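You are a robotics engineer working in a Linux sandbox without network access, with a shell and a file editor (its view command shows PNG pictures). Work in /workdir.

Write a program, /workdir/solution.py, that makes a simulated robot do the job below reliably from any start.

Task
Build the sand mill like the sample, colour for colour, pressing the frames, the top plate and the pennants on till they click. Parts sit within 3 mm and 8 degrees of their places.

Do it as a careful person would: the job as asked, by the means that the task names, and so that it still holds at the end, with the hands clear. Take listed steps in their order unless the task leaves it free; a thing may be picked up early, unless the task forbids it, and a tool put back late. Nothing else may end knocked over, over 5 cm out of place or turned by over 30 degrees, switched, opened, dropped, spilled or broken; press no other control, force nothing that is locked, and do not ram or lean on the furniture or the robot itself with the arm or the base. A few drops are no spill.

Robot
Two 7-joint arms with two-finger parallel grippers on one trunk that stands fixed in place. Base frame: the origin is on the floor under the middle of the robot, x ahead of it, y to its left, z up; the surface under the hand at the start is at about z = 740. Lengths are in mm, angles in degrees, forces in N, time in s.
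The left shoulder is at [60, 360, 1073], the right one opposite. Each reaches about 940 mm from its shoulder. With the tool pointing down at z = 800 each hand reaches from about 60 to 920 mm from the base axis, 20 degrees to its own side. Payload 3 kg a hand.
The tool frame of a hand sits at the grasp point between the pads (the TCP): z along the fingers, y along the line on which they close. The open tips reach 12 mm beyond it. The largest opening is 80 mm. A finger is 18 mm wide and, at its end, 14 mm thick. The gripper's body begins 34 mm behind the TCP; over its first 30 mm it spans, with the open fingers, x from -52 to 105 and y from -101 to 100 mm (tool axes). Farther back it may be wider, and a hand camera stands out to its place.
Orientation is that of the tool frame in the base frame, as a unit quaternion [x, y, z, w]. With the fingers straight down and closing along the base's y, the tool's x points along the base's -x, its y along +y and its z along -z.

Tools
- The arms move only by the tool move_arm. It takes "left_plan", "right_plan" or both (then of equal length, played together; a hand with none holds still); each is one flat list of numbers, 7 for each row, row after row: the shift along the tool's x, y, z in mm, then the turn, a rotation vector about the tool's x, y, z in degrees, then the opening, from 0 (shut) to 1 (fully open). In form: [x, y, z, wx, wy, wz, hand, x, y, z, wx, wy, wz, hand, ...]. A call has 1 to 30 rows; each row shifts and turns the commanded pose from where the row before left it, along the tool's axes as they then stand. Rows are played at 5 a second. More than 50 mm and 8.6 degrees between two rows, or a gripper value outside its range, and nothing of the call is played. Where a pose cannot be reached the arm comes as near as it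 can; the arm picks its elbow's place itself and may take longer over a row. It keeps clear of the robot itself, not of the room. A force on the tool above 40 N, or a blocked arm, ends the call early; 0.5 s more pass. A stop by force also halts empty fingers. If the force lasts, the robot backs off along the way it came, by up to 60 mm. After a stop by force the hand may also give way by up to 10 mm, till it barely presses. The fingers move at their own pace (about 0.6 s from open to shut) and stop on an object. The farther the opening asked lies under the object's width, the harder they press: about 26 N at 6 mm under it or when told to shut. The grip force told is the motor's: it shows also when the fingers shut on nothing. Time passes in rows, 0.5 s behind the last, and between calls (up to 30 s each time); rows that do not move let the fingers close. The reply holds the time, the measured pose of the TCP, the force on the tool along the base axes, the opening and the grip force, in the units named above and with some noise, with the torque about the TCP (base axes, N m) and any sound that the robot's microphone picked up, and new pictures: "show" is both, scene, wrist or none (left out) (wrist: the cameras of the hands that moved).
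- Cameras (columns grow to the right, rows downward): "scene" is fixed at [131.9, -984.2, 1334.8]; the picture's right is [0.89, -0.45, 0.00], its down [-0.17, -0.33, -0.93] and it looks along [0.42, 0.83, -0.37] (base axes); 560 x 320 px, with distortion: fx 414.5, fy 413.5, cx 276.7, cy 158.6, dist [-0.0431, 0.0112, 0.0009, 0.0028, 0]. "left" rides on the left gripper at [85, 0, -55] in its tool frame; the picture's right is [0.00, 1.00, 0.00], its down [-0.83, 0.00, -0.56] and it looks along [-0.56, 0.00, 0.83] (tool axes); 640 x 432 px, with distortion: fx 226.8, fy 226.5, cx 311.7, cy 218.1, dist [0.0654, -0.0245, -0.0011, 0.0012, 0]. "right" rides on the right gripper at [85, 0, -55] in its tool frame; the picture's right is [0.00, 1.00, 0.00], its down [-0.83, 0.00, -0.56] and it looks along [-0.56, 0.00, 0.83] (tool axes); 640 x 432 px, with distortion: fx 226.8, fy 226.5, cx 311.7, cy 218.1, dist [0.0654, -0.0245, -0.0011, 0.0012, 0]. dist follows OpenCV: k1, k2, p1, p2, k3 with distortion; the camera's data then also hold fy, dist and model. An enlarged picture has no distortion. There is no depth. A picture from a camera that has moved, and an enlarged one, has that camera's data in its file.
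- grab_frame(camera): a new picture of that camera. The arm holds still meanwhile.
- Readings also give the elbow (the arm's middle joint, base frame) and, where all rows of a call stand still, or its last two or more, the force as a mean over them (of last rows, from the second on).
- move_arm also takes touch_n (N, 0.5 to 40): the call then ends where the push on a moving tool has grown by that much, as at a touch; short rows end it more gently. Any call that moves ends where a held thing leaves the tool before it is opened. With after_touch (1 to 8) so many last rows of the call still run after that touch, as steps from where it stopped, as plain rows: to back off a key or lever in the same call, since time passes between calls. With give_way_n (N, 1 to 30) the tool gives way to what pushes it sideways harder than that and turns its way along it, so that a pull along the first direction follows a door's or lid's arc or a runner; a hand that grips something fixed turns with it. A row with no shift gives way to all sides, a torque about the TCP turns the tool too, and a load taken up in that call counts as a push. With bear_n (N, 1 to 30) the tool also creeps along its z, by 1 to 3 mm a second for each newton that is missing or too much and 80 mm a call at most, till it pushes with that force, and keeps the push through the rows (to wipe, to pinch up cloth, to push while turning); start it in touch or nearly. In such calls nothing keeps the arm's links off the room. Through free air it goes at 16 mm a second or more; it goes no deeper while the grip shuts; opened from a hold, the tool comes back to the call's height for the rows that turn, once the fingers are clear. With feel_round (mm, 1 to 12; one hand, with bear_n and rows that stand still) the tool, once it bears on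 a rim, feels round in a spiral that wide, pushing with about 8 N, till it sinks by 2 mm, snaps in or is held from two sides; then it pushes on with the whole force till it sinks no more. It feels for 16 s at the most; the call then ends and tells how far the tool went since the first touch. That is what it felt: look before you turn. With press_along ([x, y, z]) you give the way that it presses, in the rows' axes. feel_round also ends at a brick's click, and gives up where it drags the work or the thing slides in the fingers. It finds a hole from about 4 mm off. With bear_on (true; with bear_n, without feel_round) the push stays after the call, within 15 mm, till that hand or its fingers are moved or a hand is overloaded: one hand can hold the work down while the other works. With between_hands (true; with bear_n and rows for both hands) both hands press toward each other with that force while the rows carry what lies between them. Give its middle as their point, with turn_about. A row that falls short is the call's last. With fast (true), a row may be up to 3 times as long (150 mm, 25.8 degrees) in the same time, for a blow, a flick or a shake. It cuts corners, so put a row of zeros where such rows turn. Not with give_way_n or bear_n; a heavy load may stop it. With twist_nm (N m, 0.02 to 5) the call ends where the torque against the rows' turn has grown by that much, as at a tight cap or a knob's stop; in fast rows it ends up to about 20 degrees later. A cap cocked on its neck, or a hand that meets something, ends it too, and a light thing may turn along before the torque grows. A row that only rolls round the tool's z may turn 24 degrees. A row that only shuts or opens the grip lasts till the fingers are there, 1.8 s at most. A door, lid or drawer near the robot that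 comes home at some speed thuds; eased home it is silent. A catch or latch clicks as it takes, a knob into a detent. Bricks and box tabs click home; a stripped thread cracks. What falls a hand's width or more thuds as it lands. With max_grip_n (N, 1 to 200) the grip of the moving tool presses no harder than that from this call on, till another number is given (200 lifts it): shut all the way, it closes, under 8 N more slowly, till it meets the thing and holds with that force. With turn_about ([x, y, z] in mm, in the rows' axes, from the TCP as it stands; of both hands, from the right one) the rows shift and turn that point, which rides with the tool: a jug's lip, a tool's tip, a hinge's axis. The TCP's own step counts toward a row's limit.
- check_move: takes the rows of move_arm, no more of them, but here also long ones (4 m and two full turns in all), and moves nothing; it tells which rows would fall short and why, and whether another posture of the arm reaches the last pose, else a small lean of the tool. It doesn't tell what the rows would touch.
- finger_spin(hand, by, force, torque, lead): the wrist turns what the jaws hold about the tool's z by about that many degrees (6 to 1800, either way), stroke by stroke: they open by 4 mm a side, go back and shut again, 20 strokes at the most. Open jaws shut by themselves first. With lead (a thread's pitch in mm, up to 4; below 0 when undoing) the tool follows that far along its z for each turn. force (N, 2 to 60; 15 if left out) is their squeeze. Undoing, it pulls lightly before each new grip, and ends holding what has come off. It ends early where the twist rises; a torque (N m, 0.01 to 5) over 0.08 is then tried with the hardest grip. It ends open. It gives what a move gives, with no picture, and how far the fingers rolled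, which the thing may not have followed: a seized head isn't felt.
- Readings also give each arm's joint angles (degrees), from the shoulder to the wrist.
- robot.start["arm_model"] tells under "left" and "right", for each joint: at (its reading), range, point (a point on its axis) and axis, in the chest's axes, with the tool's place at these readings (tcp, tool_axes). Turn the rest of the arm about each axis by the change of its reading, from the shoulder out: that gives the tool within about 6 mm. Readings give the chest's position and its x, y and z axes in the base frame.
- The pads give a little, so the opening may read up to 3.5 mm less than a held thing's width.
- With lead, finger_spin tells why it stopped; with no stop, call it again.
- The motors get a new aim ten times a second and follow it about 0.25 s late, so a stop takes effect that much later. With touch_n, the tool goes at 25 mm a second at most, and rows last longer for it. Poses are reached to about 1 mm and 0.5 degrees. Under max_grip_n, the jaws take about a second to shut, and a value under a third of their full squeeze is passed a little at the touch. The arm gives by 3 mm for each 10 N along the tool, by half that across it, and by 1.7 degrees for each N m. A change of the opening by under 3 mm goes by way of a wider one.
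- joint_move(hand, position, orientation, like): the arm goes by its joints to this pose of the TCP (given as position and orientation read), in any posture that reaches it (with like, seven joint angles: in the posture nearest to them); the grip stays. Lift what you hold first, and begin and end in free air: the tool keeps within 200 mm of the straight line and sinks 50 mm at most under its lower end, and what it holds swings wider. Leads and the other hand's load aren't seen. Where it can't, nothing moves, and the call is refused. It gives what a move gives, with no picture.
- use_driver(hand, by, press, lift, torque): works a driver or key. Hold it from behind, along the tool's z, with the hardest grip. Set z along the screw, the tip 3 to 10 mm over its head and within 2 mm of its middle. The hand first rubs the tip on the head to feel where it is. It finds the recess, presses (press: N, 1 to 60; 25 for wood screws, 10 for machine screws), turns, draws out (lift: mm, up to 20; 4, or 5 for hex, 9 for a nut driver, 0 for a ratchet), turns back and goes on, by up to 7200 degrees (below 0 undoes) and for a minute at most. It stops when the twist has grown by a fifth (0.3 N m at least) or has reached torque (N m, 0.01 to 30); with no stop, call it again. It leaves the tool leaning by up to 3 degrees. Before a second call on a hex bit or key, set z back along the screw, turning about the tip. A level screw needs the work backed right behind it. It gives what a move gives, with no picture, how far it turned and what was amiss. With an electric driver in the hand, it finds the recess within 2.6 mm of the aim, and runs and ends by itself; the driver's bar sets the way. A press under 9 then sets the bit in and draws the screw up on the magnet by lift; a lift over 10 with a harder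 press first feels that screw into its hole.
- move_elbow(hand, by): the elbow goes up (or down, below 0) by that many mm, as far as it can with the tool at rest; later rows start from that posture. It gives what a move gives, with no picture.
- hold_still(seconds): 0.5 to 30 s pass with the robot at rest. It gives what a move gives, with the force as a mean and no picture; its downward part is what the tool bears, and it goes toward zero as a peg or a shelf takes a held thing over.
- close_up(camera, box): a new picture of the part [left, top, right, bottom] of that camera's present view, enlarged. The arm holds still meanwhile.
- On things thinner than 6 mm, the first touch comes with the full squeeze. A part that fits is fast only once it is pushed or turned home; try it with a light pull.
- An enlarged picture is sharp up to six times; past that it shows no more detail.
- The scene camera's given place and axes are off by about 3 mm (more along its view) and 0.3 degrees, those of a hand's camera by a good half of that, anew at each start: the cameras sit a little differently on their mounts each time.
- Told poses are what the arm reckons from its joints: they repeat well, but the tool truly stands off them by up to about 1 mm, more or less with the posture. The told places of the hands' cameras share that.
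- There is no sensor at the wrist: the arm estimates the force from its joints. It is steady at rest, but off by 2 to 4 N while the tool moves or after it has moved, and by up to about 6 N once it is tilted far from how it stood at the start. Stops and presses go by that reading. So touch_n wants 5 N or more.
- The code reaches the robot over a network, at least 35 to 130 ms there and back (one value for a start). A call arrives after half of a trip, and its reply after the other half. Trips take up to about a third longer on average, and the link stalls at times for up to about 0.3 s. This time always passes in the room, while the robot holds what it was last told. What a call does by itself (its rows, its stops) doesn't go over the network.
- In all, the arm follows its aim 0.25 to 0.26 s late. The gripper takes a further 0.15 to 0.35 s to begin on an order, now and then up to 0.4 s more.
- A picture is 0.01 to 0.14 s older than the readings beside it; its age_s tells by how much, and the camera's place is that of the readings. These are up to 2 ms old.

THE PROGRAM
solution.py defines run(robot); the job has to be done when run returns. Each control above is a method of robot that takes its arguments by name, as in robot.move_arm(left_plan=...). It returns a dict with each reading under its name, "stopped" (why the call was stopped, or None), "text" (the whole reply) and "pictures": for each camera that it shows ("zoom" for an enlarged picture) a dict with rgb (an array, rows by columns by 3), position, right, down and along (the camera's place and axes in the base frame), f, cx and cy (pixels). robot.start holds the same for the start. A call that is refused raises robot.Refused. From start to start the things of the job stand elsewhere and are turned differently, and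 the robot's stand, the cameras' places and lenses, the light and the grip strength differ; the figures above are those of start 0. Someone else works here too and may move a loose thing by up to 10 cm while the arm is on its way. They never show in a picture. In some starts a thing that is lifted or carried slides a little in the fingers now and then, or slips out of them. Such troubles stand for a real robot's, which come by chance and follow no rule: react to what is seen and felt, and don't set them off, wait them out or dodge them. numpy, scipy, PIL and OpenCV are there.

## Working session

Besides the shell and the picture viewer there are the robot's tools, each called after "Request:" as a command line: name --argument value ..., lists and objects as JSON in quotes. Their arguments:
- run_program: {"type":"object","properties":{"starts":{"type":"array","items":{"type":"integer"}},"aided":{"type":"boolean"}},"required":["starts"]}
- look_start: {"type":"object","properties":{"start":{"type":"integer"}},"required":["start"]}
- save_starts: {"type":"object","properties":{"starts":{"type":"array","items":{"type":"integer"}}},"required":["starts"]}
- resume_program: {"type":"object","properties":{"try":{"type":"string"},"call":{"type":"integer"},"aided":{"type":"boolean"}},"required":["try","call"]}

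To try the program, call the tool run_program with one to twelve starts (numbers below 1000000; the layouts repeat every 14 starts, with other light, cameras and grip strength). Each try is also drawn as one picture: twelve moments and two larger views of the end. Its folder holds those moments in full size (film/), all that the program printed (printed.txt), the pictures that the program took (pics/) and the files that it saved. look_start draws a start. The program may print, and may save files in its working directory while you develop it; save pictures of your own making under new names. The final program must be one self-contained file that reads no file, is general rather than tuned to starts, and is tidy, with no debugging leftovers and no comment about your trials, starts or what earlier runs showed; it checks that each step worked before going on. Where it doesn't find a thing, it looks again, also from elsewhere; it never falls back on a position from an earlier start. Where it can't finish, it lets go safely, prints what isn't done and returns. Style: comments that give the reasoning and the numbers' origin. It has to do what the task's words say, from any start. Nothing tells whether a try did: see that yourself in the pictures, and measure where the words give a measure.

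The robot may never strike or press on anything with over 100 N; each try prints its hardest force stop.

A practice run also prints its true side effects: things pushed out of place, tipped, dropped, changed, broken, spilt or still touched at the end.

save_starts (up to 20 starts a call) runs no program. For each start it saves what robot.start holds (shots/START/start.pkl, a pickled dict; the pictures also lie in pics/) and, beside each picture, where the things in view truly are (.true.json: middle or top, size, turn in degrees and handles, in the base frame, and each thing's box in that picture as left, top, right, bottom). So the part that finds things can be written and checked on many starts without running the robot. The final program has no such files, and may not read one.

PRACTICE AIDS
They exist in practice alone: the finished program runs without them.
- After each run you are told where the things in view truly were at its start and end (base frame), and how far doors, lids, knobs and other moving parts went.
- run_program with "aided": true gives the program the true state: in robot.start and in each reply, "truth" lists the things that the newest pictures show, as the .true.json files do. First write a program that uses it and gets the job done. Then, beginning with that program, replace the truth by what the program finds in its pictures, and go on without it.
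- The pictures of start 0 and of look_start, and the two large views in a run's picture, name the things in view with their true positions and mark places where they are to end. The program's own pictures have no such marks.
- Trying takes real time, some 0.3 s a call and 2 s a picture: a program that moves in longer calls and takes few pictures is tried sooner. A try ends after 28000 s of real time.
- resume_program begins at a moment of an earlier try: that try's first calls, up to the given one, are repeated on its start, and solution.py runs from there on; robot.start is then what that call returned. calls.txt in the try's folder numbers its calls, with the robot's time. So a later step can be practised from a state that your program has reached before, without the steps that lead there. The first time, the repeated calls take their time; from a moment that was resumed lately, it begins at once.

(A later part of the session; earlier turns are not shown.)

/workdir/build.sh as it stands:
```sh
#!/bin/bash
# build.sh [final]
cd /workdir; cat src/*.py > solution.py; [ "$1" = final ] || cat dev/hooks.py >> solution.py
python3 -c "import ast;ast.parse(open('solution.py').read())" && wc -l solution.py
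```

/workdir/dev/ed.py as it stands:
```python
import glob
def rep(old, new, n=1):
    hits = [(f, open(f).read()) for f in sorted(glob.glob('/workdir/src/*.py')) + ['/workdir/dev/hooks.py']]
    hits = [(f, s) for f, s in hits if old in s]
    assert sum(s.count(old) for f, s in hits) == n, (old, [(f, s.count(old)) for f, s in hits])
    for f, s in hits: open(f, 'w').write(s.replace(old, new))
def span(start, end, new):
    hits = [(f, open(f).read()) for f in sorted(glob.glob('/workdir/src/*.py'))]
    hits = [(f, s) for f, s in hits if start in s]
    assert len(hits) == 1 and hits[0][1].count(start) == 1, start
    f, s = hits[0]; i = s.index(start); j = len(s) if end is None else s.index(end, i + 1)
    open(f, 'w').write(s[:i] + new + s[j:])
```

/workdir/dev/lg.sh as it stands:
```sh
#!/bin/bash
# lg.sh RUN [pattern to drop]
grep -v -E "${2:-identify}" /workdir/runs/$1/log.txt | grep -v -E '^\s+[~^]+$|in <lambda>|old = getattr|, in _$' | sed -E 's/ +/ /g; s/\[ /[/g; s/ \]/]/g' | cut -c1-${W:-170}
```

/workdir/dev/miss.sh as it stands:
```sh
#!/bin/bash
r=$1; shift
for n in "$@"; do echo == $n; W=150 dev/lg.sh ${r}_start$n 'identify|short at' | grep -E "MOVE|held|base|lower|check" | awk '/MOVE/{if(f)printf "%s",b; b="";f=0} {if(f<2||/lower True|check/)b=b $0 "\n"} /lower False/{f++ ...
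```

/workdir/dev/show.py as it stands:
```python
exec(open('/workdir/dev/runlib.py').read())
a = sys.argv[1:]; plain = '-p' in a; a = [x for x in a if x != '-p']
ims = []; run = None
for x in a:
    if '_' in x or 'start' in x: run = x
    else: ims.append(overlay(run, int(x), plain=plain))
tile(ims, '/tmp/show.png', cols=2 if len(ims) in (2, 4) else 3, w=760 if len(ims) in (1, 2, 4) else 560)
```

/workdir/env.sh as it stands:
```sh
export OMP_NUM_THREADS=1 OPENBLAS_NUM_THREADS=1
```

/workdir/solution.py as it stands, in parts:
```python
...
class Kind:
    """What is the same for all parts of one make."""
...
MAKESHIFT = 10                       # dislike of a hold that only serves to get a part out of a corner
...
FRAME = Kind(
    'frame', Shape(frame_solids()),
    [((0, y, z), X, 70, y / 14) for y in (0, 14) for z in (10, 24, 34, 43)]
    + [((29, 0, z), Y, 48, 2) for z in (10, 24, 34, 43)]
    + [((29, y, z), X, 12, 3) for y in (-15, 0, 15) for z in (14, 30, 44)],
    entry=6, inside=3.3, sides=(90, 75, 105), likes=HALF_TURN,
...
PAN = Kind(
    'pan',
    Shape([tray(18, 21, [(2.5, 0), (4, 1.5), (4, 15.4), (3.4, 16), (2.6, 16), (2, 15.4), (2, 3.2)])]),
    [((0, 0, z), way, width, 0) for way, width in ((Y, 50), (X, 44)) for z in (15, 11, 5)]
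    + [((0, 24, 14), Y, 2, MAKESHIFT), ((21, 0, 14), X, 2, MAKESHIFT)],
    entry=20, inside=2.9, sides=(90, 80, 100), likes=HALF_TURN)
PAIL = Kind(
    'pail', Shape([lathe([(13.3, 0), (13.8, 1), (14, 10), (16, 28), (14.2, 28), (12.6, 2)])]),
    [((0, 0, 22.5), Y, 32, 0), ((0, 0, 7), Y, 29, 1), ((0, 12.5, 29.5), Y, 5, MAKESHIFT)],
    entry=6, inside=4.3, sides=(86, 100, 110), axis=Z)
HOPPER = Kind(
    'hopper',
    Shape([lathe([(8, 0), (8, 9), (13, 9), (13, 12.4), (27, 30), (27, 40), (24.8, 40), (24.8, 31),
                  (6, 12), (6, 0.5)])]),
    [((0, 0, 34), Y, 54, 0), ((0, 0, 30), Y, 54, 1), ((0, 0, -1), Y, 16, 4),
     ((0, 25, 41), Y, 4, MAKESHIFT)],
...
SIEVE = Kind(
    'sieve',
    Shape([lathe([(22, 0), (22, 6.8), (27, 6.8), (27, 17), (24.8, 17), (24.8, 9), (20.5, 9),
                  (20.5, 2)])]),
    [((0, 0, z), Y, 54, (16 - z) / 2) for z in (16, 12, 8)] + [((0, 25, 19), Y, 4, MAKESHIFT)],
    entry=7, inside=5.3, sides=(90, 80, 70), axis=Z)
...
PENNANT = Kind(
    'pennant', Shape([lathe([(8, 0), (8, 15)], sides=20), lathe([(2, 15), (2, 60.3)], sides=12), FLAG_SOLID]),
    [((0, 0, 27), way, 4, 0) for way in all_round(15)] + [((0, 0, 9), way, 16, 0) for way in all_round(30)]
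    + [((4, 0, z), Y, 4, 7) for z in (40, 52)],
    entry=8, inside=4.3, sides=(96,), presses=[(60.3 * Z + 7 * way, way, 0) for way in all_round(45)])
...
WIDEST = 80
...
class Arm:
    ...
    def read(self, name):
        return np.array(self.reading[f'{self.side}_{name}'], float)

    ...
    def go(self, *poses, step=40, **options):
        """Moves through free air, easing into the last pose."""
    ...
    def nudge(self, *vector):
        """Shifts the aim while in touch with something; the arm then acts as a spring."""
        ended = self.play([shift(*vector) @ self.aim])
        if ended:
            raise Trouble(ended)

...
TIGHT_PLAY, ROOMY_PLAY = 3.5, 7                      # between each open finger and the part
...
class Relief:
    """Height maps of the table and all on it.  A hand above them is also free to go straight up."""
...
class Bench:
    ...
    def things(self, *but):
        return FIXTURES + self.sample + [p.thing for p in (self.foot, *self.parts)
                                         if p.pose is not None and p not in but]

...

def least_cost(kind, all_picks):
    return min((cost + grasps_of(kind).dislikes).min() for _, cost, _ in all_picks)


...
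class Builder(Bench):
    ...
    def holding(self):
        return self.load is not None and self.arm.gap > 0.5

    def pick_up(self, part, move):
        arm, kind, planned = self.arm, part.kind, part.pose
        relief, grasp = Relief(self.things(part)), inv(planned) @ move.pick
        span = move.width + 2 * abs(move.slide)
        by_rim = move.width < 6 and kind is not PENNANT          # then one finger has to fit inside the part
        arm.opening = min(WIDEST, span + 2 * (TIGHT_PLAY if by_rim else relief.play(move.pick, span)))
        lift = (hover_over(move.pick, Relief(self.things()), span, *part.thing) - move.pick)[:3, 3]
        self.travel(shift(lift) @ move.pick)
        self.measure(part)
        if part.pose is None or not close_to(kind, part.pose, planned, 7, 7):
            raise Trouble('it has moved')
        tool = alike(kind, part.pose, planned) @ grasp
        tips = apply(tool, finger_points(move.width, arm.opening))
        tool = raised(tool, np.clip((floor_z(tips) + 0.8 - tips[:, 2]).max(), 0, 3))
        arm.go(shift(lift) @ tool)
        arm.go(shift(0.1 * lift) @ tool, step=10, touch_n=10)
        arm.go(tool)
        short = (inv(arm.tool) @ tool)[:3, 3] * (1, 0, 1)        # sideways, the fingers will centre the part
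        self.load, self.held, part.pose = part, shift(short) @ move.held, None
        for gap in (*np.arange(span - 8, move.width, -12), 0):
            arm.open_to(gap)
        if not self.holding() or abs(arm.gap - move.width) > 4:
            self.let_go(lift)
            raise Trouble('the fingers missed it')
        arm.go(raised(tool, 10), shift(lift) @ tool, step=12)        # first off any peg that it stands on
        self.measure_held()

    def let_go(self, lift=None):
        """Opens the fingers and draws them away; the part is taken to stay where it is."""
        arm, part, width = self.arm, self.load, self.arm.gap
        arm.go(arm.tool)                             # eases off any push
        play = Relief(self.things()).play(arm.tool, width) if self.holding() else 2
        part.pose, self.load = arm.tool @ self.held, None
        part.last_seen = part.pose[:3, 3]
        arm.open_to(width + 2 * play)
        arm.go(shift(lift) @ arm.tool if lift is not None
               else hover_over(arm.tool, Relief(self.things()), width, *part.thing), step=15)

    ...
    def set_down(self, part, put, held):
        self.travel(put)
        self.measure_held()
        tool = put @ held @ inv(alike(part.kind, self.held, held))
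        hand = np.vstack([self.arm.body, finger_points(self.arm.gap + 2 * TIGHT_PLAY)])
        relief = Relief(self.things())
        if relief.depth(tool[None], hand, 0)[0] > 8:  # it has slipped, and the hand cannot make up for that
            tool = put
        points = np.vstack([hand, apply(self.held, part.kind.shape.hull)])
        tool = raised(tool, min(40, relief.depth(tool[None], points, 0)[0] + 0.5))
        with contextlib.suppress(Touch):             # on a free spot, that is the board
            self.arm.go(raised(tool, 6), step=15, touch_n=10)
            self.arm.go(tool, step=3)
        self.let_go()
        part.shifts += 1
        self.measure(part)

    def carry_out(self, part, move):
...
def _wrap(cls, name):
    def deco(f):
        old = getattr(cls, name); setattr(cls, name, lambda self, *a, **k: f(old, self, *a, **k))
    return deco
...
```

```bash
cd /workdir && . ./env.sh && for s in 75 89 103; do echo == $s; grep -n -A14 "MOVE purple" runs/036_start$s/log.txt | cut -c1-200 | head -42; done; dev/miss.sh 036 75 89 103 87
```

```text
== 75
45:[149s c95 p40] MOVE purple pail ASIDE right cost 45.0 w5 s10 [ 46. 152.  18.] yaw105 pitch25 roll-18 -> [  91. -112.   33.] yaw120 pitch30 roll0
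46-[160s c98 p41]   identify [ 67. 158.   2.] 15 -> purple pail 0.58 [ 67.4 158.9 -10.9] y6.9 t0.8 err[ 0.5 -0.2  1.1] 1.6s
47-[160s c98 p41]   measure purple pail [ 67.4 158.9 -10.9] y-4.4 t0.8 moved[-0.   0.5  1. ] s0.58 err[ 0.5 -0.2  1.1]
48-[170s c105 p42]   held d [-1.7  3.8 -0. ] [-4.7 -2.8  2.7] gap 8.2 s0.64 err[-0.2 -1.6  1.3]
49-[176s c108 p43]   held d [-0.1 -0.2  0. ] [ 0.4 -0.3 -0.2] gap 7.8 s0.82 err[ 1. -1.  1.]
50-[182s c114 p44]   identify [ 100. -103.   15.] 15 -> None 0.00 None  0.3s
51-[182s c114 p44]   measure purple pail None  
52-[185s c116 p45]   identify [-21.   0.  41.] 35 -> None 0.00 None  0.4s
53-[191s c118 p45]   heard thud
54-[198s c123 p47]   identify [ 17. -80.  29.] 15 -> red frame 0.07 [  -7.1 -118.1   52.7] y-25.7 t103.4 err[-46.7  16.4  17. ] 3.2s
55-[198s c123 p47]   measure red frame None  
56-[198s c124 p48]   identify [  21. -140.   18.] 15 -> red pennant 0.35 [   4.5 -165.5   24.9] y148.1 t112.7 err[-19.4   4.6   0.6] 4.3s
57-[198s c124 p48]   measure red pennant [  12.1 -143.9  -11.9] y30.4 t0.0 moved[-2.8 -0.4  0.1] s0.44 err[-2.7 -0.4  0.3]
58-[198s c124 p48]   identify [  54. -109.   15.] 35 -> red frame 0.78 [  46.2 -109.1   -2. ] y0.2 t0.0 err[ 0.5 -2.  -2. ] 0.7s
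59-[198s c125 p49]   identify [  46. -109.   27.] 12 -> red frame 0.76 [  45.6 -109.1   -1.9] y0.3 t0.2 err[-0.  -2.1 -1.9] 1.0s
== 89
46:[143s c95 p40] MOVE purple pail ASIDE right cost 45.3 w5 s10 [ 46. 153.  18.] yaw105 pitch25 roll-18 -> [  97. -112.   33.] yaw120 pitch30 roll0
47-[156s c98 p41]   measure purple pail [ 67.6 158.7 -11.9] y-8.1 t0.0 moved[ 0.8 -0.4 -0. ] s0.57 err[ 0.8 -0.5  0.1]
48-[164s c105 p42]   held d [-3.2  2.4  3. ] [-3.8  4.1  2.2] gap 7.0 s0.53 err[ 1.9  2.9 -1. ]
49-[171s c108 p43]   held d [-0.6  0.5  0.1] [-0.8 -2.4  0.8] gap 6.6 s0.61 err[ 0.2  2.2 -1.7]
50-[178s c114 p44]   measure purple pail [ 109.8 -102.9    0.3] y119.2 t0.0 moved[ 3.2  1.7 -0.7] s0.77 err[ 0.5 -1.2  0.3]
51:[178s c115 p44] MOVE purple pail seat right cost 0.0 w32 s0 [ 110. -103.   26.] yaw165 pitch0 roll-0 -> [44.  1. 31.] yaw165 pitch0 roll0
52-[184s c118 p45]   measure purple pail [ 110.3 -102.1    0.4] y122.9 t0.0 moved[0.5 0.7 0.2] s0.65 err[ 1.  -0.4  0.4]
53-[191s c124 p46]   held d [-0.4  0.1 -0.6] [-0.1  0.1  0. ] gap 30.4 s0.68 err[ 1.2 -0.2  0. ]
54-[196s c128 p47]   held d [-0.   0.1 -0.1] [-0.2 -0.   0. ] gap 30.4 s0.73 err[ 0.4  0.1 -0.5]
55-[196s c129 p48]   base teal foot [ 0.6  0.3 -0.1] y0.4 t0.0 d [-0.2 -0.2 -0.5] s0.94 err[ 0.6  0.2 -0.1]
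56-[204s c137 p48]   lower False off [-0.7  1.   6.2] F [1.  1.4 1.6] calls 8
57-[207s c140 p49]   held d [ 0.  0. -0.] [-0.1 -0.   0. ] gap 30.4 s0.73 err[ 0.9  0.5 -0. ]
58-[207s c141 p50]   base teal foot [ 0.3  0.7 -0. ] y0.4 t0.0 d [-0.3  0.4  0.1] s0.90 err[ 0.3  0.7 -0. ]
59-[215s c149 p50]   lower False off [-0.3  0.5  6.6] F [0.  0.6 2.6] calls 8
60-[217s c152 p51]   held d [ 0.  0. -0.] [-0.1 -0.   0. ] gap 30.4 s0.73 err[1.3 0.4 0.3]
61-[217s c153 p52]   base teal foot [ 0.2  0.6 -0.1] y0.3 t0.0 d [-0.2 -0.1 -0.1] s0.94 err[ 0.1  0.6 -0.1]
62-[228s c165 p52]   lower True off [0.3 0.1 1. ] F [-0.5  1.7  2.4] calls 12
63-[232s c169 p53]   check purple pail [ 1.6 -0.3  1. ] [ 0.1 -0.5  0. ] s0.83
64-[245s c172 p53] MOVE blue frame seat left cost 7.6 w48 s0 [-150.  113.   44.] yaw80 pitch13 roll-3 -> [-52.   0.  61.] yaw0 pitch30 roll-0
65-[252s c175 p54]   measure blue frame [-142.6  130.1   -0.4] y77.9 t17.6 moved[ 0.9 -0.8 -0.2] s0.77 err[0.4 0.1 0.2]
== 103
47:[154s c95 p41] MOVE purple pail ASIDE right cost 44.8 w5 s10 [ 46. 151.  17.] yaw105 pitch25 roll-18 -> [ 103. -112.   33.] yaw120 pitch30 roll0
48-[167s c98 p42]   measure purple pail [ 68.6 158.  -11.6] y16.0 t0.0 moved[1.1 1.5 0.3] s0.57 err[ 0.6 -0.7  0.4]
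49-[175s c105 p43]   held d [-2.5  4.7  0.4] [-6.4 -4.5  3.7] gap 7.9 s0.68 err[ 0.3 -1.4 -0. ]
50-[182s c108 p44]   held d [-0.3 -0.6  0. ] [ 1.3 -0.4 -0.5] gap 7.9 s0.79 err[ 0.6 -1.2  0.3]
51-[189s c114 p45]   identify [ 113. -104.   15.] 15 -> None 0.00 None  0.3s
52-[189s c114 p45]   measure purple pail None  
53-[192s c116 p46]   identify [-21.   0.  40.] 35 -> None 0.00 None  0.5s
54-[204s c122 p48]   measure red frame [ 20.9 -84.6  -0.8] y-145.5 t0.0 moved[-2.5  1.7 -0.1] s0.80 err[-0.3 -0.5 -0.8]
55-[210s c127 p51]   measure blue frame [-141.4  131.3   -0.8] y77.3 t17.5 moved[1.4 1.7 0.2] s0.78 err[ 0.7  0.5 -0.1]
56-[222s c133 p52]   identify [365.  17.  15.] 35 -> None 0.00 None  0.8s
57-[226s c136 p54]   identify [-129.    1.   18.] 15 -> orange wheel 0.07 [-143.7   -7.4   29.1] y113.2 t55.6 err[-15.2  -9.8  11.1] 0.8s
58-[226s c136 p54]   measure orange wheel None  
59-[226s c136 p54]   identify [-144.   -5.   15.] 35 -> orange wheel 0.12 [-144.1   -8.4   29.6] y112.8 t56.9 err[-15.5 -10.8  11.6] 0.6s
60-[226s c136 p54]   identify [-105.   36.   15.] 35 -> purple pail 0.04 [-100.9   95.5    0.1] y22.9 t0.0 err[  84.1  230.9 -166.9] 1.0s
61-[231s c138 p55]   identify [-123.    3.   15.] 35 -> orange wheel 0.70 [-128.3    1.5   17.8] y-0.2 t2.2 err[ 0.3 -0.9 -0.2] 0.8s
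== 75
== 89
 MOVE purple pail seat right cost 0.0 w32 s0 [110. -103. 26.] yaw165 pitch0 roll-0 -> [44. 1. 31.] yaw165 pitch0 roll0
 held d [-0.4 0.1 -0.6] [-0.1 0.1 0.] gap 30.4 s0.68 err[1.2 -0.2 0.]
 held d [-0. 0.1 -0.1] [-0.2 -0. 0.] gap 30.4 s0.73 err[0.4 0.1 -0.5]
 base teal foot [0.6 0.3 -0.1] y0.4 t0.0 d [-0.2 -0.2 -0.5] s0.94 err[0.6 0.2 -0.1]
 lower False off [-0.7 1. 6.2] F [1. 1.4 1.6] calls 8
 held d [0. 0. -0.] [-0.1 -0. 0.] gap 30.4 s0.73 err[0.9 0.5 -0.]
 base teal foot [0.3 0.7 -0.] y0.4 t0.0 d [-0.3 0.4 0.1] s0.90 err[0.3 0.7 -0.]
 lower False off [-0.3 0.5 6.6] F [0. 0.6 2.6] calls 8
 lower True off [0.3 0.1 1.] F [-0.5 1.7 2.4] calls 12
 check purple pail [1.6 -0.3 1.] [0.1 -0.5 0.] s0.83
== 103
== 87
 MOVE white top plate seat right cost 8.1 w48 s0 [-120. -71. 13.] yaw180 pitch0 roll-0 -> [-66. 0. 193.] yaw-180 pitch0 roll-0
 held d [0.1 -0.3 -0.] [-0.1 0.2 -0.4] gap 47.3 s0.81 err[0.1 0.1 -0.4]
 held d [0. 0. -0.1] [-0.1 -0. -0.] gap 47.3 s0.75 err[1. -0. -0.1]
 base green frame [-22. 0.7 128.] y0.2 t0.0 d [0. 0. 0.] s-1.00 err[-0.7 -0.5 -0.]
 lower False off [-0.1 -0.1 9.3] F [1.7 0.8 -2.2] calls 6
 held d [-0.7 0.2 4.2] [-0.3 -4.9 0.3] gap 47.3 s0.79 err[0.7 1.1 -0.1]
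 check purple pail [0.7 1.1 0.5] [-0.7 0.2 -0.] s0.77
 check orange wheel [2.1 -0.1 0.3] [0. -0.1 0.] s0.91
```

```bash
cd /workdir && . ./env.sh && python3 dev/show.py -p 036_start75 42 43 44 036_start103 43 44 45 036_start89 42 43 44
```

```text
(no output)
```

View /tmp/show.png

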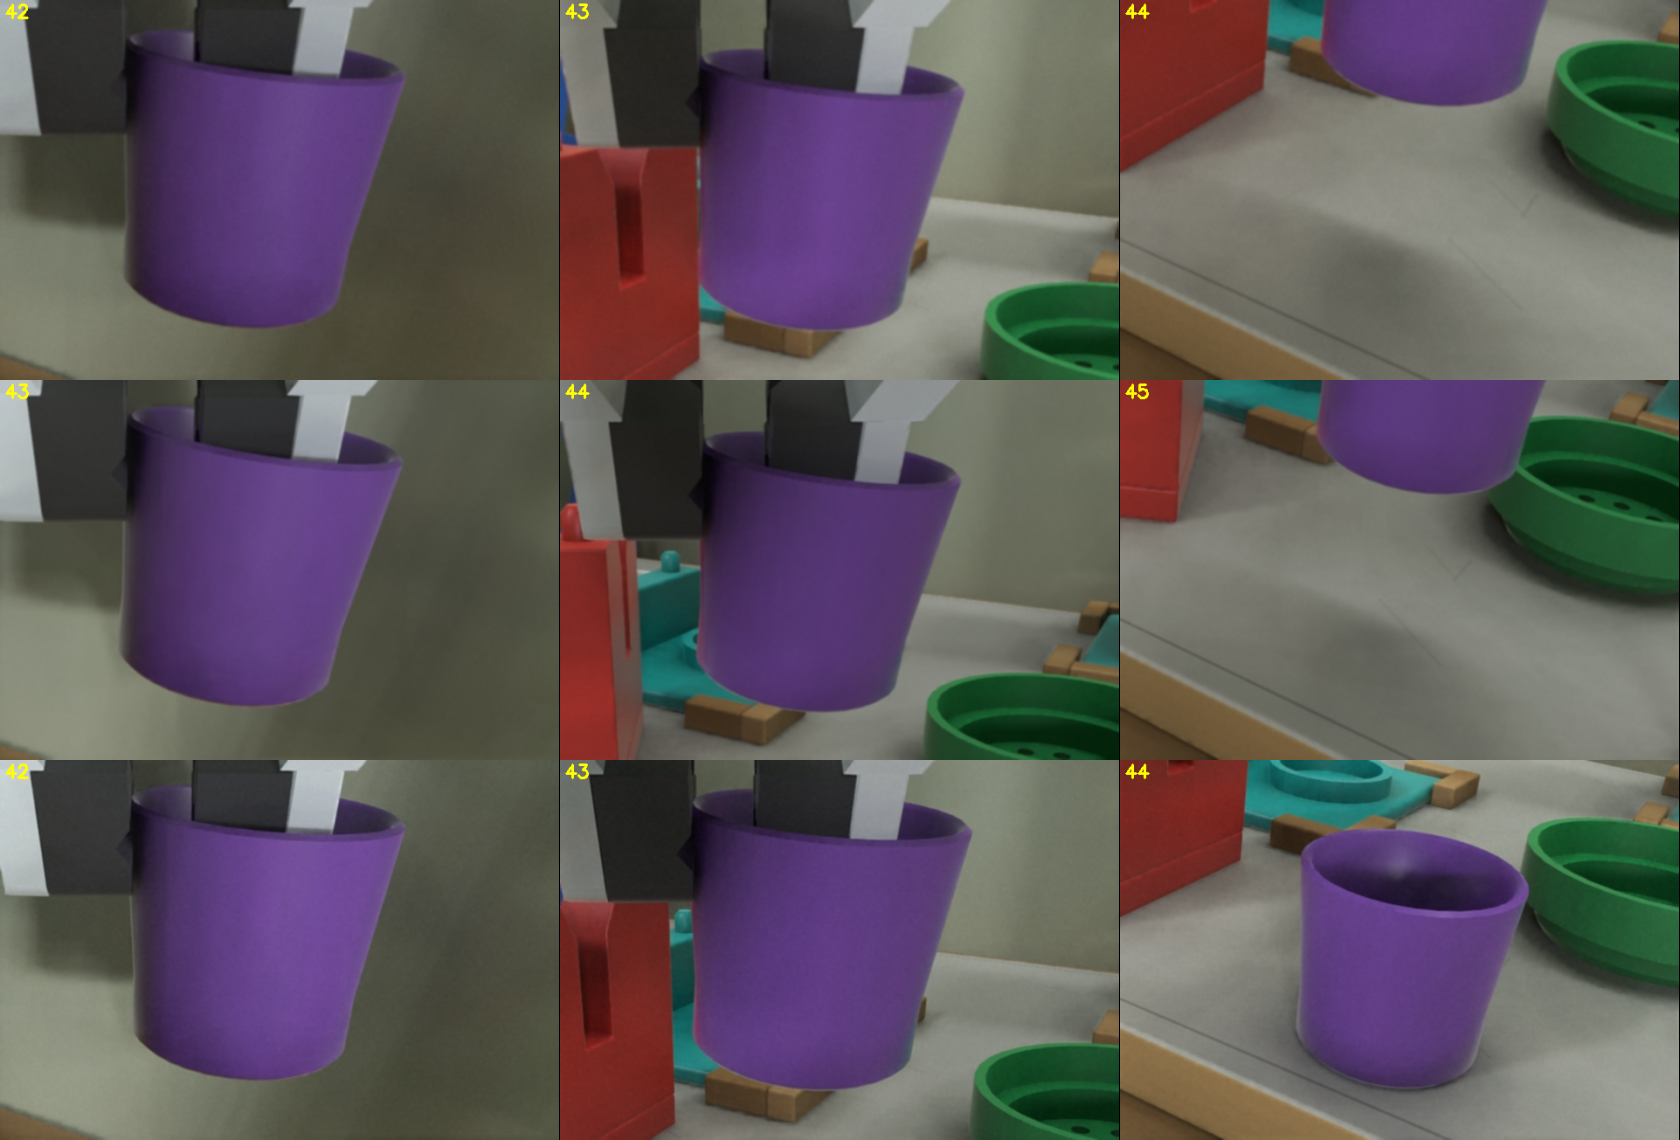

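```bash
cd /workdir && . ./env.sh && for f in runs/0[23]*/log.txt; do grep -A7 -E "MOVE .* w(5|4|2) " $f | grep -v identify | grep -A5 -E "MOVE (purple|white pan|yellow hopper|green sieve).* w(5|4|2) " | cut -c1-170 | sed "s|^|$(basename $(dirname $f)) |" ; done | head -80
```

```text
023_start5 [123s c85 p40] MOVE purple pail ASIDE right cost 51.9 w5 s34 [ 22. 160.  24.] yaw83 pitch35 roll-0 -> [  93. -115.   36.] yaw135 pitch40 roll0
023_start5 [132s c87 p41]   measure purple pail [ 68.5 159.2 -12. ] y-24.5 t0.0 moved[-0.8  3.1 -0. ] s0.63 err[-0.4 -0.9 -0. ]
023_start5 [150s c99 p41] !! purple pail: the fingers missed it
023_start5 [156s c104 p43]   measure purple pail None  
023_start5 [156s c105 p44]   measure red pennant None  
023_start5 --
024_start5 [0s c2 p1] MOVE purple pail ASIDE right cost 51.9 w5 s34 [ 22. 160.  24.] yaw83 pitch35 roll-0 -> [  93. -115.   36.] yaw135 pitch40 roll0
024_start5 [131s c4 p2]   measure purple pail [ 68.2 159.3 -12.1] y-25.3 t0.0 moved[-1.1  3.2 -0.1] s0.63 err[-0.7 -0.8 -0.1]
024_start5 [136s c8 p3] before gap 79.9 [ 1.6  1.3 -1. ] [(array([ 68.9, 160.1,   2. ]), [32.0, 30.0, 28.0])]
024_start5 [138s c10 p4] after gap 65.1 [ 1.8  1.6 -0.2] [(array([ 65.9, 161.1,   4. ]), [32.0, 30.0, 28.0])]
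024_start5 [139s c12 p5] after gap 52.9 [1. 2. 0.] [(array([ 60.9, 161.1,   5. ]), [32.0, 30.0, 28.0])]
024_start5 [141s c14 p6] after gap 41.0 [ 1.5  2.3 -0.4] [(array([ 54.9, 161.2,   5. ]), [32.0, 30.0, 28.0])]
026_start5 [127s c84 p40] MOVE purple pail ASIDE right cost 40.3 w5 s19 [ 36. 154.  20.] yaw97 pitch30 roll-9 -> [  99. -114.   35.] yaw135 pitch30 roll0
026_start5 [137s c86 p41]   measure purple pail [ 66.6 160.5 -12.3] y3.7 t0.0 moved[-0.9  2.2 -0.3] s0.71 err[-0.4 -1.4 -0.3]
026_start5 [147s c95 p42]   held d [ 6.  -3.2 -1.4] [ 4.6  7.5 -2.7] gap 3.5 s0.79 err[-0.6 -1.7 -0.6]
026_start5 [154s c98 p43]   held d [1.3 1.4 0.4] [-2.4  2.1  2.1] gap 3.5 s0.88 err[ 1.  -0.9 -0.1]
026_start5 [161s c104 p44]   measure purple pail [ 106.3 -103.8   -0.4] y136.9 t0.0 moved[-0.3 -0.2 -1.6] s0.82 err[ 0.8 -0.9 -0.4]
026_start5 [161s c105 p44] MOVE purple pail seat right cost 0.0 w32 s0 [ 106. -104.   26.] yaw165 pitch-0 roll0 -> [44.  2. 29.] yaw165 pitch0 roll0
027_start7 [147s c88 p42] MOVE purple pail ASIDE right cost 32.8 w5 s10 [-104.  153.   23.] yaw105 pitch30 roll-0 -> [ 101. -109.   35.] yaw105 pitch30 roll0
027_start7 [163s c90 p43]   measure purple pail [-83.4 160.9 -11.8] y-2.9 t0.0 moved[-0.5  0.2  0.1] s0.69 err[ 0.6 -0.4  0.2]
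027_start7 [173s c97 p44]   held d [ 5.  -0.5 -0.1] [-0.1  5.9  0. ] gap 3.8 s0.91 err[ 0.  -1.1 -0.4]
027_start7 [179s c100 p45]   held d [ 0.2 -0.  -0. ] [-0.2  0.1  0.1] gap 3.8 s0.93 err[ 0.7 -2.5  0.1]
027_start7 [186s c106 p46]   measure purple pail [ 113.1 -103.9   -0.3] y88.5 t0.0 moved[ 0.   0.3 -1.4] s0.79 err[ 0.7 -1.7 -0.3]
027_start7 [186s c107 p46] MOVE purple pail seat right cost 0.4 w32 s0 [ 113. -104.   26.] yaw135 pitch0 roll-0 -> [44.  1. 29.] yaw180 pitch0 roll-0
029_start5 [104s c75 p36] MOVE purple pail ASIDE right cost 43.7 w5 s27 [ 29. 152.  18.] yaw98 pitch25 roll-9 -> [  73. -106.   35.] yaw120 pitch30 roll0
029_start5 [118s c78 p37]   measure purple pail None  
029_start5 [118s c78 p37] !! purple pail: it has moved
029_start5 [138s c90 p42]   check white pan [ 0.   0.7 -1. ] [0.  0.8 0.7] s0.85
029_start5 [138s c91 p42] MOVE purple pail ASIDE right cost 49.6 w5 s34 [ 21. 152.  17.] yaw98 pitch25 roll-9 -> [  73. -106.   35.] yaw120 pitch30 roll0
029_start5 [150s c94 p43]   measure purple pail [ 66.  160.2 -12.1] y-31.0 t0.0 moved[-0.3  2.1 -0.2] s0.50 err[-0.8 -1.3 -0.1]
029_start5 [165s c105 p44]   held d [-8.5 -3.9  1.4] [  9.1 -14.2  -5.2] gap 6.2 s0.64 err[ 0.2 -0.4 -1. ]
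029_start5 [171s c108 p45]   held d [ 0.6  0.6 -0. ] [-1.1  0.3  0.4] gap 6.2 s0.83 err[-0.4 -1.2 -1. ]
029_start5 [178s c114 p46]   measure purple pail [ 85.6 -97.   -0.3] y155.3 t0.0 moved[ 1.7  1.1 -1.1] s0.77 err[ 0.5 -1.6 -0.3]
029_start5 [178s c115 p46] MOVE purple pail seat right cost 0.0 w32 s0 [ 86. -97.  26.] yaw165 pitch-0 roll0 -> [44.  2. 29.] yaw165 pitch-0 roll-0
029_start7 [137s c93 p40] MOVE purple pail ASIDE right cost 21.1 w5 s0 [-98. 154.  23.] yaw105 pitch30 roll0 -> [-133.   71.   35.] yaw105 pitch30 roll0
029_start7 [144s c95 p41]   measure purple pail [-86.7 157.7 -11.8] y-11.9 t0.0 moved[-0.2 -1.2 -0. ] s0.70 err[ 0.9 -0.7  0.2]
029_start7 [153s c101 p42]   held d [2.2 0.5 1. ] [-1.7  1.6  1. ] gap 4.2 s0.87 err[ 1.1 -0.7 -0.3]
029_start7 [155s c103 p43]   held d [-0.1 -0.1  0.1] [-0.  0. -0.] gap 4.2 s0.88 err[ 1.  -0.8 -0.1]
029_start7 [162s c109 p44]   measure purple pail [-122.1   76.3   -0. ] y101.3 t0.0 moved[-0.1  0.1 -0.6] s0.80 err[ 0.3 -0.6 -0. ]
029_start7 [162s c110 p44] MOVE purple pail seat right cost 0.4 w32 s0 [-122.   76.   26.] yaw150 pitch0 roll-0 -> [43.  0. 29.] yaw-165 pitch0 roll-0
032_start47 [136s c92 p40] MOVE purple pail ASIDE right cost 40.4 w5 s19 [ 36. 154.  20.] yaw98 pitch30 roll-9 -> [  97. -112.   35.] yaw120 pitch30 roll0
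032_start47 [146s c95 p41]   measure purple pail [ 66.9 159.6 -11.8] y-13.0 t0.0 moved[-0.4  0.8  0. ] s0.65 err[ 0.2 -0.8  0.2]
032_start47 [156s c104 p42]   held d [ 5.1 -3.6 -1.9] [ 5.1  8.  -3. ] gap 3.5 s0.85 err[-0.5 -1.3 -0.7]
032_start47 [162s c107 p43]   held d [ 1.4  1.2 -0.4] [-1.3  1.   1.1] gap 3.2 s0.86 err[ 0.6 -1.7 -0.2]
032_start47 [169s c113 p44]   measure purple pail [ 106.2 -103.5    0.1] y106.4 t0.0 moved[-0.6  0.2 -0.3] s0.80 err[-0.3 -1.1  0.1]
032_start47 [169s c114 p44] MOVE purple pail seat right cost 0.0 w32 s0 [ 106. -104.   26.] yaw165 pitch0 roll0 -> [43.  1. 30.] yaw165 pitch0 roll-0
033_start61 [119s c74 p36] MOVE purple pail ASIDE right cost 44.1 w5 s27 [ 29. 156.  19.] yaw97 pitch30 roll-9 -> [  73. -106.   35.] yaw120 pitch30 roll0
033_start61 [132s c77 p37]   measure purple pail [ 66.1 160.  -12.1] y-22.1 t0.0 moved[-1.3  0.1 -0.3] s0.40 err[ 0.4  0.2 -0.1]
033_start61 [145s c87 p38]   held d [ 3.7 -4.5 -1.3] [ 6.9  3.6 -4. ] gap 3.5 s0.81 err[-0.2 -0.4  0. ]
033_start61 [152s c90 p39]   held d [ 1.7  1.1 -0.7] [-1.7  2.4  1.5] gap 3.4 s0.90 err[ 0.2 -2.   0.5]
033_start61 [159s c96 p40]   measure purple pail [ 82.2 -97.3  -0.1] y122.9 t0.7 moved[-0.4  0.8 -0.7] s0.81 err[-0.  -0.3 -0.1]
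033_start61 [159s c97 p40] MOVE purple pail seat right cost 0.0 w32 s0 [ 82. -98.  26.] yaw165 pitch1 roll-0 -> [43.  1. 29.] yaw165 pitch0 roll-0
034_start75 [142s c93 p40] MOVE purple pail ASIDE right cost 40.0 w5 s34 [ 25. 148.  17.] yaw105 pitch25 roll-9 -> [  91. -112.   35.] yaw120 pitch30 roll0
034_start75 [152s c96 p41]   measure purple pail [ 69.5 160.  -10.8] y-1.6 t1.0 moved[-0.5  0.6  1. ] s0.60 err[0.6 0.3 1.2]
034_start75 [167s c108 p41] !! purple pail: the fingers missed it
034_start75 [175s c114 p43]   measure purple pail None  
034_start75 --
034_start75 [663s c534 p115] MOVE red pennant seat right cost 0.2 w4 s0 [  16. -143.   19.] yaw-166 pitch0 roll0 -> [ 25.   1. 222.] yaw165 pitch-0 roll-0
036_start103 [154s c95 p41] MOVE purple pail ASIDE right cost 44.8 w5 s10 [ 46. 151.  17.] yaw105 pitch25 roll-18 -> [ 103. -112.   33.] yaw120 pitch30 roll0
036_start103 [167s c98 p42]   measure purple pail [ 68.6 158.  -11.6] y16.0 t0.0 moved[1.1 1.5 0.3] s0.57 err[ 0.6 -0.7  0.4]
036_start103 [175s c105 p43]   held d [-2.5  4.7  0.4] [-6.4 -4.5  3.7] gap 7.9 s0.68 err[ 0.3 -1.4 -0. ]
036_start103 [182s c108 p44]   held d [-0.3 -0.6  0. ] [ 1.3 -0.4 -0.5] gap 7.9 s0.79 err[ 0.6 -1.2  0.3]
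036_start103 [189s c114 p45]   measure purple pail None  
036_start103 [204s c122 p48]   measure red frame [ 20.9 -84.6  -0.8] y-145.5 t0.0 moved[-2.5  1.7 -0.1] s0.80 err[-0.3 -0.5 -0.8]
036_start75 [149s c95 p40] MOVE purple pail ASIDE right cost 45.0 w5 s10 [ 46. 152.  18.] yaw105 pitch25 roll-18 -> [  91. -112.   33.] yaw120 pitch30 roll0
036_start75 [160s c98 p41]   measure purple pail [ 67.4 158.9 -10.9] y-4.4 t0.8 moved[-0.   0.5  1. ] s0.58 err[ 0.5 -0.2  1.1]
036_start75 [170s c105 p42]   held d [-1.7  3.8 -0. ] [-4.7 -2.8  2.7] gap 8.2 s0.64 err[-0.2 -1.6  1.3]
036_start75 [176s c108 p43]   held d [-0.1 -0.2  0. ] [ 0.4 -0.3 -0.2] gap 7.8 s0.82 err[ 1. -1.  1.]
036_start75 [182s c114 p44]   measure purple pail None  
036_start75 --
036_start89 [143s c95 p40] MOVE purple pail ASIDE right cost 45.3 w5 s10 [ 46. 153.  18.] yaw105 pitch25 roll-18 -> [  97. -112.   33.] yaw120 pitch30 roll0
036_start89 [156s c98 p41]   measure purple pail [ 67.6 158.7 -11.9] y-8.1 t0.0 moved[ 0.8 -0.4 -0. ] s0.57 err[ 0.8 -0.5  0.1]
036_start89 [164s c105 p42]   held d [-3.2  2.4  3. ] [-3.8  4.1  2.2] gap 7.0 s0.53 err[ 1.9  2.9 -1. ]
036_start89 [171s c108 p43]   held d [-0.6  0.5  0.1] [-0.8 -2.4  0.8] gap 6.6 s0.61 err[ 0.2  2.2 -1.7]
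036_start89 [178s c114 p44]   measure purple pail [ 109.8 -102.9    0.3] y119.2 t0.0 moved[ 3.2  1.7 -0.7] s0.77 err[ 0.5 -1.2  0.3]
036_start89 [178s c115 p44] MOVE purple pail seat right cost 0.0 w32 s0 [ 110. -103.   26.] yaw165 pitch0 roll-0 -> [44.  1. 31.] yaw165 pitch0 roll0
```

```bash
cd /workdir && . ./env.sh && python3 - <<'EOF'
exec(open('dev/ed.py').read())
rep("""        by_rim = move.width < 6 and kind is not PENNANT          # then one finger has to fit inside the part
        arm.opening = min(WIDEST, span + 2 * (TIGHT_PLAY if by_rim else relief.play(move.pick, span)))
""", """        play = TIGHT_PLAY if by_rim(kind, move.width) else relief.play(move.pick, span)
        arm.opening = min(WIDEST, span + 2 * play)
""")
rep("""        arm.go(arm.tool)                             # eases off any push
        play = Relief(self.things()).play(arm.tool, width) if self.holding() else 2
""", """        play = 2.5 if by_rim(part.kind, width) or not self.holding() else Relief(self.things()).play(arm.tool, width)
""")
rep("""            self.arm.go(tool, step=3)
        self.let_go()
""", """            self.arm.go(tool, step=3)
            if by_rim(part.kind, self.arm.gap):      # pressed on the board, it does not stay wedged on the finger
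                self.arm.nudge(0, 0, -3.5)
        self.let_go()
""")
rep("""def least_cost(kind, all_picks):""", """def by_rim(kind, width):
    \"\"\"Whether a grip of this width has one finger inside the part.\"\"\"
    return width < 10 and kind in (PAN, PAIL, HOPPER, SIEVE)


def least_cost(kind, all_picks):""")
EOF
./build.sh; cat >> solution.py <<'EOF'
@_wrap(Builder, 'next_part')
def _(old, self):
    p = old(self)
    if p is not None and p.kind is FRAME: raise SystemError('stop early')
    return p
EOF
```

```text
2447 solution.py
```

Request:
run_program --starts '[75,103]' --aided true

```text
start 75: the program ran to its end; ended at 289 s after 202 calls; force stops 0; side effects: none; picture: runs/037_start75/film.png
truly, at the start (base frame, mm): white catch pan middle [630.0, -95.0, 760.0], turned -2.0 degrees; purple pail middle [874.0, -138.0, 754.0], turned -46.0 degrees; yellow mill wheel middle [717.0, 158.0, 770.0], turned -90.0 degrees; pink mill wheel middle [639.0, 191.0, 770.0], turned -92.0 degrees; orange mill wheel middle [717.0, 58.0, 770.0], turned -90.0 degrees; yellow hopper middle [690.0, -302.0, 773.0], turned -90.0 degrees; green sieve middle [682.0, -207.0, 760.0], turned -90.0 degrees; blue frame middle [854.0, 72.0, 779.0], turned 168.0 degrees; red frame middle [794.0, -99.0, 781.0], turned -93.0 degrees; green frame middle [789.0, 152.0, 781.0], turned 92.0 degrees; white top plate middle [630.0, 15.0, 761.0], turned -90.0 degrees; red pennant middle [575.0, -92.0, 770.0], turned -61.0 degrees; red pennant middle [605.0, -331.0, 782.0], turned 141.0 degrees; sample mill middle [793.0, -261.0, 878.0], turned -90.0 degrees; teal mill foot middle [715.0, -71.0, 767.0], turned -90.0 degrees; mill work board middle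 [717.0, -70.0, 751.0], turned -90.0 degrees
truly, at the end (base frame, mm): white catch pan middle [715.0, -51.0, 765.0], turned 91.0 degrees; purple pail middle [715.0, -113.0, 771.0], turned 34.0 degrees; yellow mill wheel middle [717.0, 158.0, 770.0], turned -90.0 degrees; pink mill wheel middle [639.0, 191.0, 770.0], turned -92.0 degrees; orange mill wheel middle [717.0, 58.0, 770.0], turned -90.0 degrees; yellow hopper middle [690.0, -302.0, 773.0], turned -90.0 degrees; green sieve middle [682.0, -207.0, 760.0], turned -90.0 degrees; blue frame middle [854.0, 72.0, 779.0], turned 168.0 degrees; red frame middle [637.0, -82.0, 781.0], turned -84.0 degrees; green frame middle [789.0, 152.0, 781.0], turned 92.0 degrees; white top plate middle [630.0, 15.0, 761.0], turned -90.0 degrees; red pennant middle [575.0, -92.0, 770.0], turned -61.0 degrees; red pennant middle [605.0, -331.0, 782.0], turned 141.0 degrees; teal mill foot middle [715.0, -71.0, 767.0], turned -90.0 degrees; mill work board middle [718.0, -70.0, 751.0], turned -90.0 degrees; sample mill middle [793.0, -261.0, 878.0], turned -90.0 degrees

start 103: the program ran to its end; ended at 400 s after 274 calls; force stops 0; side effects: mill pail on the floor; picture: runs/037_start103/film.png
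truly, at the start (base frame, mm): white catch pan middle [630.0, -95.0, 760.0], turned -2.0 degrees; purple pail middle [874.0, -138.0, 754.0], turned -46.0 degrees; yellow mill wheel middle [717.0, 158.0, 770.0], turned -90.0 degrees; pink mill wheel middle [639.0, 191.0, 770.0], turned -92.0 degrees; orange mill wheel middle [717.0, 58.0, 770.0], turned -90.0 degrees; yellow hopper middle [690.0, -302.0, 773.0], turned -90.0 degrees; green sieve middle [682.0, -207.0, 760.0], turned -90.0 degrees; blue frame middle [854.0, 72.0, 779.0], turned 168.0 degrees; red frame middle [794.0, -99.0, 781.0], turned -93.0 degrees; green frame middle [789.0, 152.0, 781.0], turned 92.0 degrees; white top plate middle [630.0, 15.0, 761.0], turned -90.0 degrees; red pennant middle [575.0, -92.0, 770.0], turned -61.0 degrees; red pennant middle [605.0, -331.0, 782.0], turned 141.0 degrees; sample mill middle [793.0, -261.0, 878.0], turned -90.0 degrees; paddle wheel axle middle [675.0, -459.0, 770.0], turned -90.0 degrees; teal mill foot middle [715.0, -71.0, 767.0], turned -90.0 degrees
truly, at the end (base frame, mm): white catch pan middle [715.0, -50.0, 765.0], turned 90.0 degrees; purple pail middle [696.0, -811.0, 14.0], turned -122.0 degrees; yellow mill wheel middle [717.0, 158.0, 770.0], turned -90.0 degrees; pink mill wheel middle [639.0, 191.0, 770.0], turned -92.0 degrees; orange mill wheel middle [717.0, 58.0, 770.0], turned -90.0 degrees; yellow hopper middle [690.0, -302.0, 773.0], turned -90.0 degrees; green sieve middle [682.0, -207.0, 760.0], turned -90.0 degrees; blue frame middle [854.0, 72.0, 779.0], turned 168.0 degrees; red frame middle [630.0, -83.0, 781.0], turned -86.0 degrees; green frame middle [789.0, 152.0, 781.0], turned 92.0 degrees; white top plate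 middle [630.0, 15.0, 761.0], turned -90.0 degrees; red pennant middle [575.0, -92.0, 770.0], turned -61.0 degrees; red pennant middle [605.0, -331.0, 782.0], turned 141.0 degrees; teal mill foot middle [715.0, -71.0, 767.0], turned -90.0 degrees; mill work board middle [718.0, -70.0, 751.0], turned -90.0 degrees; sample mill middle [793.0, -261.0, 878.0], turned -90.0 degrees
```

```bash
cd /workdir && . ./env.sh && for s in 75 103; do echo == $s; grep -A14 "MOVE purple" runs/037_start$s/log.txt | grep -v identify | cut -c1-200 | head -14; done
```

```text
== 75
[131s c93 p40] MOVE purple pail ASIDE right cost 45.6 w5 s10 [ 47. 152.  18.] yaw105 pitch25 roll-18 -> [  91. -112.   33.] yaw120 pitch30 roll0
[142s c96 p41]   measure purple pail [ 66.9 159.5 -10.8] y-12.7 t0.9 moved[-1.2  1.6  1.1] s0.57 err[0.2 0.3 1.2]
[151s c103 p42]   held d [-0.7  3.8  0.5] [-4.7 -1.8  2.7] gap 8.2 s0.69 err[ 0.3 -1.6  0.9]
[157s c106 p43]   held d [-0.1 -0.1 -0. ] [ 0.1 -0.1 -0.1] gap 8.2 s0.81 err[ 0.9 -0.8  0.7]
[164s c112 p44]   measure purple pail None  
[179s c121 p47]   measure red frame [  9.3 -79.2  -0.8] y6.0 t0.0 moved[-7.7  1.  -0.8] s0.72 err[-1.1 -1.3 -0.8]
[179s c122 p48]   measure red pennant [  12.6 -144.5  -11.9] y28.8 t0.0 moved[-2.  -0.4 -0.1] s0.58 err[-1.8 -1.2  0.2]
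[186s c127 p51]   measure blue frame [-143.3  129.4   -1.3] y77.6 t17.8 moved[-1.  -0.5 -1.3] s0.74 err[ 0.2 -0.9 -0.7]
[186s c128 p52]   measure orange wheel [-129.     0.5   17.9] y179.5 t1.7 moved[-0.2 -1.1 -0.3] s0.76 err[ 0.5 -1.7 -0.1]
[186s c129 p53]   measure white top plate [-86.5 -86.8  -0.5] y-0.3 t0.0 moved[-0.4 -1.1 -0.6] s0.87 err[ 0.  -1.8 -0.5]
[186s c130 p54]   measure red pennant [  13.8 -145.4  -11.8] y28.8 t0.0 moved[ 1.3 -0.9  0.1] s0.83 err[-0.5 -2.1  0.3]
--
[217s c148 p60] MOVE purple pail ASIDE left cost 14.9 w32 s0 [-148. -150.    7.] yaw-89 pitch18 roll0 -> [ 103. -107.   24.] yaw-60 pitch-70 roll0
[227s c153 p61]   measure purple pail [-146.4 -171.2    1.4] y0.1 t85.9 moved[ 1.   2.  -1.3] s0.77 err[ 0.9 -0.4  0.4]
== 103
[135s c91 p39] MOVE purple pail ASIDE right cost 44.7 w5 s10 [ 46. 152.  18.] yaw105 pitch25 roll-18 -> [  91. -112.   33.] yaw120 pitch30 roll0
[146s c94 p40]   measure purple pail [ 67.3 158.5 -11.7] y-11.4 t0.0 moved[0.7 0.8 0.2] s0.59 err[ 0.3 -0.7  0.3]
[154s c101 p41]   held d [-1.2  4.5  1.6] [-6.5  1.8  3.7] gap 8.2 s0.63 err[ 1.3  0.7 -1.1]
[160s c104 p42]   held d [-0.4 -0.4 -0.1] [ 0.4 -0.7 -0.1] gap 8.2 s0.66 err[-0.1  0.9 -1.7]
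[167s c110 p43]   measure purple pail None  
[183s c119 p46]   measure red frame [ 11.9 -85.7  -0.6] y-176.7 t0.0 moved[-4.6 -0.5 -0.2] s0.76 err[ 0.3 -1.  -0.6]
[198s c129 p50]   measure red pennant [ 263.  -106.5    0. ] y-128.5 t0.0 moved[ 0.7 -0.4 -0.1] s0.88 err[-0.9 -1.7  0.2]
[205s c133 p52]   measure orange wheel None  
```

```bash
cd /workdir && . ./env.sh && python3 - <<'EOF'
exec(open('dev/ed.py').read())
rep("""            if by_rim(part.kind, self.arm.gap):      # pressed on the board, it does not stay wedged on the finger
                self.arm.nudge(0, 0, -3.5)
""", "")
rep("((0, 12.5, 29.5), Y, 5, MAKESHIFT)", "((0, 12.5, 32.7), Y, 5, MAKESHIFT)")
rep("""PAIL = Kind(
""", """# Its rim is pinched with no more than a fingertip's corner: a leaning finger that goes deeper wedges in it.
PAIL = Kind(
""")
EOF
./build.sh; cat > dev/early.py <<'EOF'
@_wrap(Builder, 'next_part')
def _(old, self):
    p = old(self)
    if p is not None and p.kind is FRAME: raise SystemError('stop early')
    return p
EOF
cat dev/early.py >> solution.py
```

```text
2446 solution.py
```

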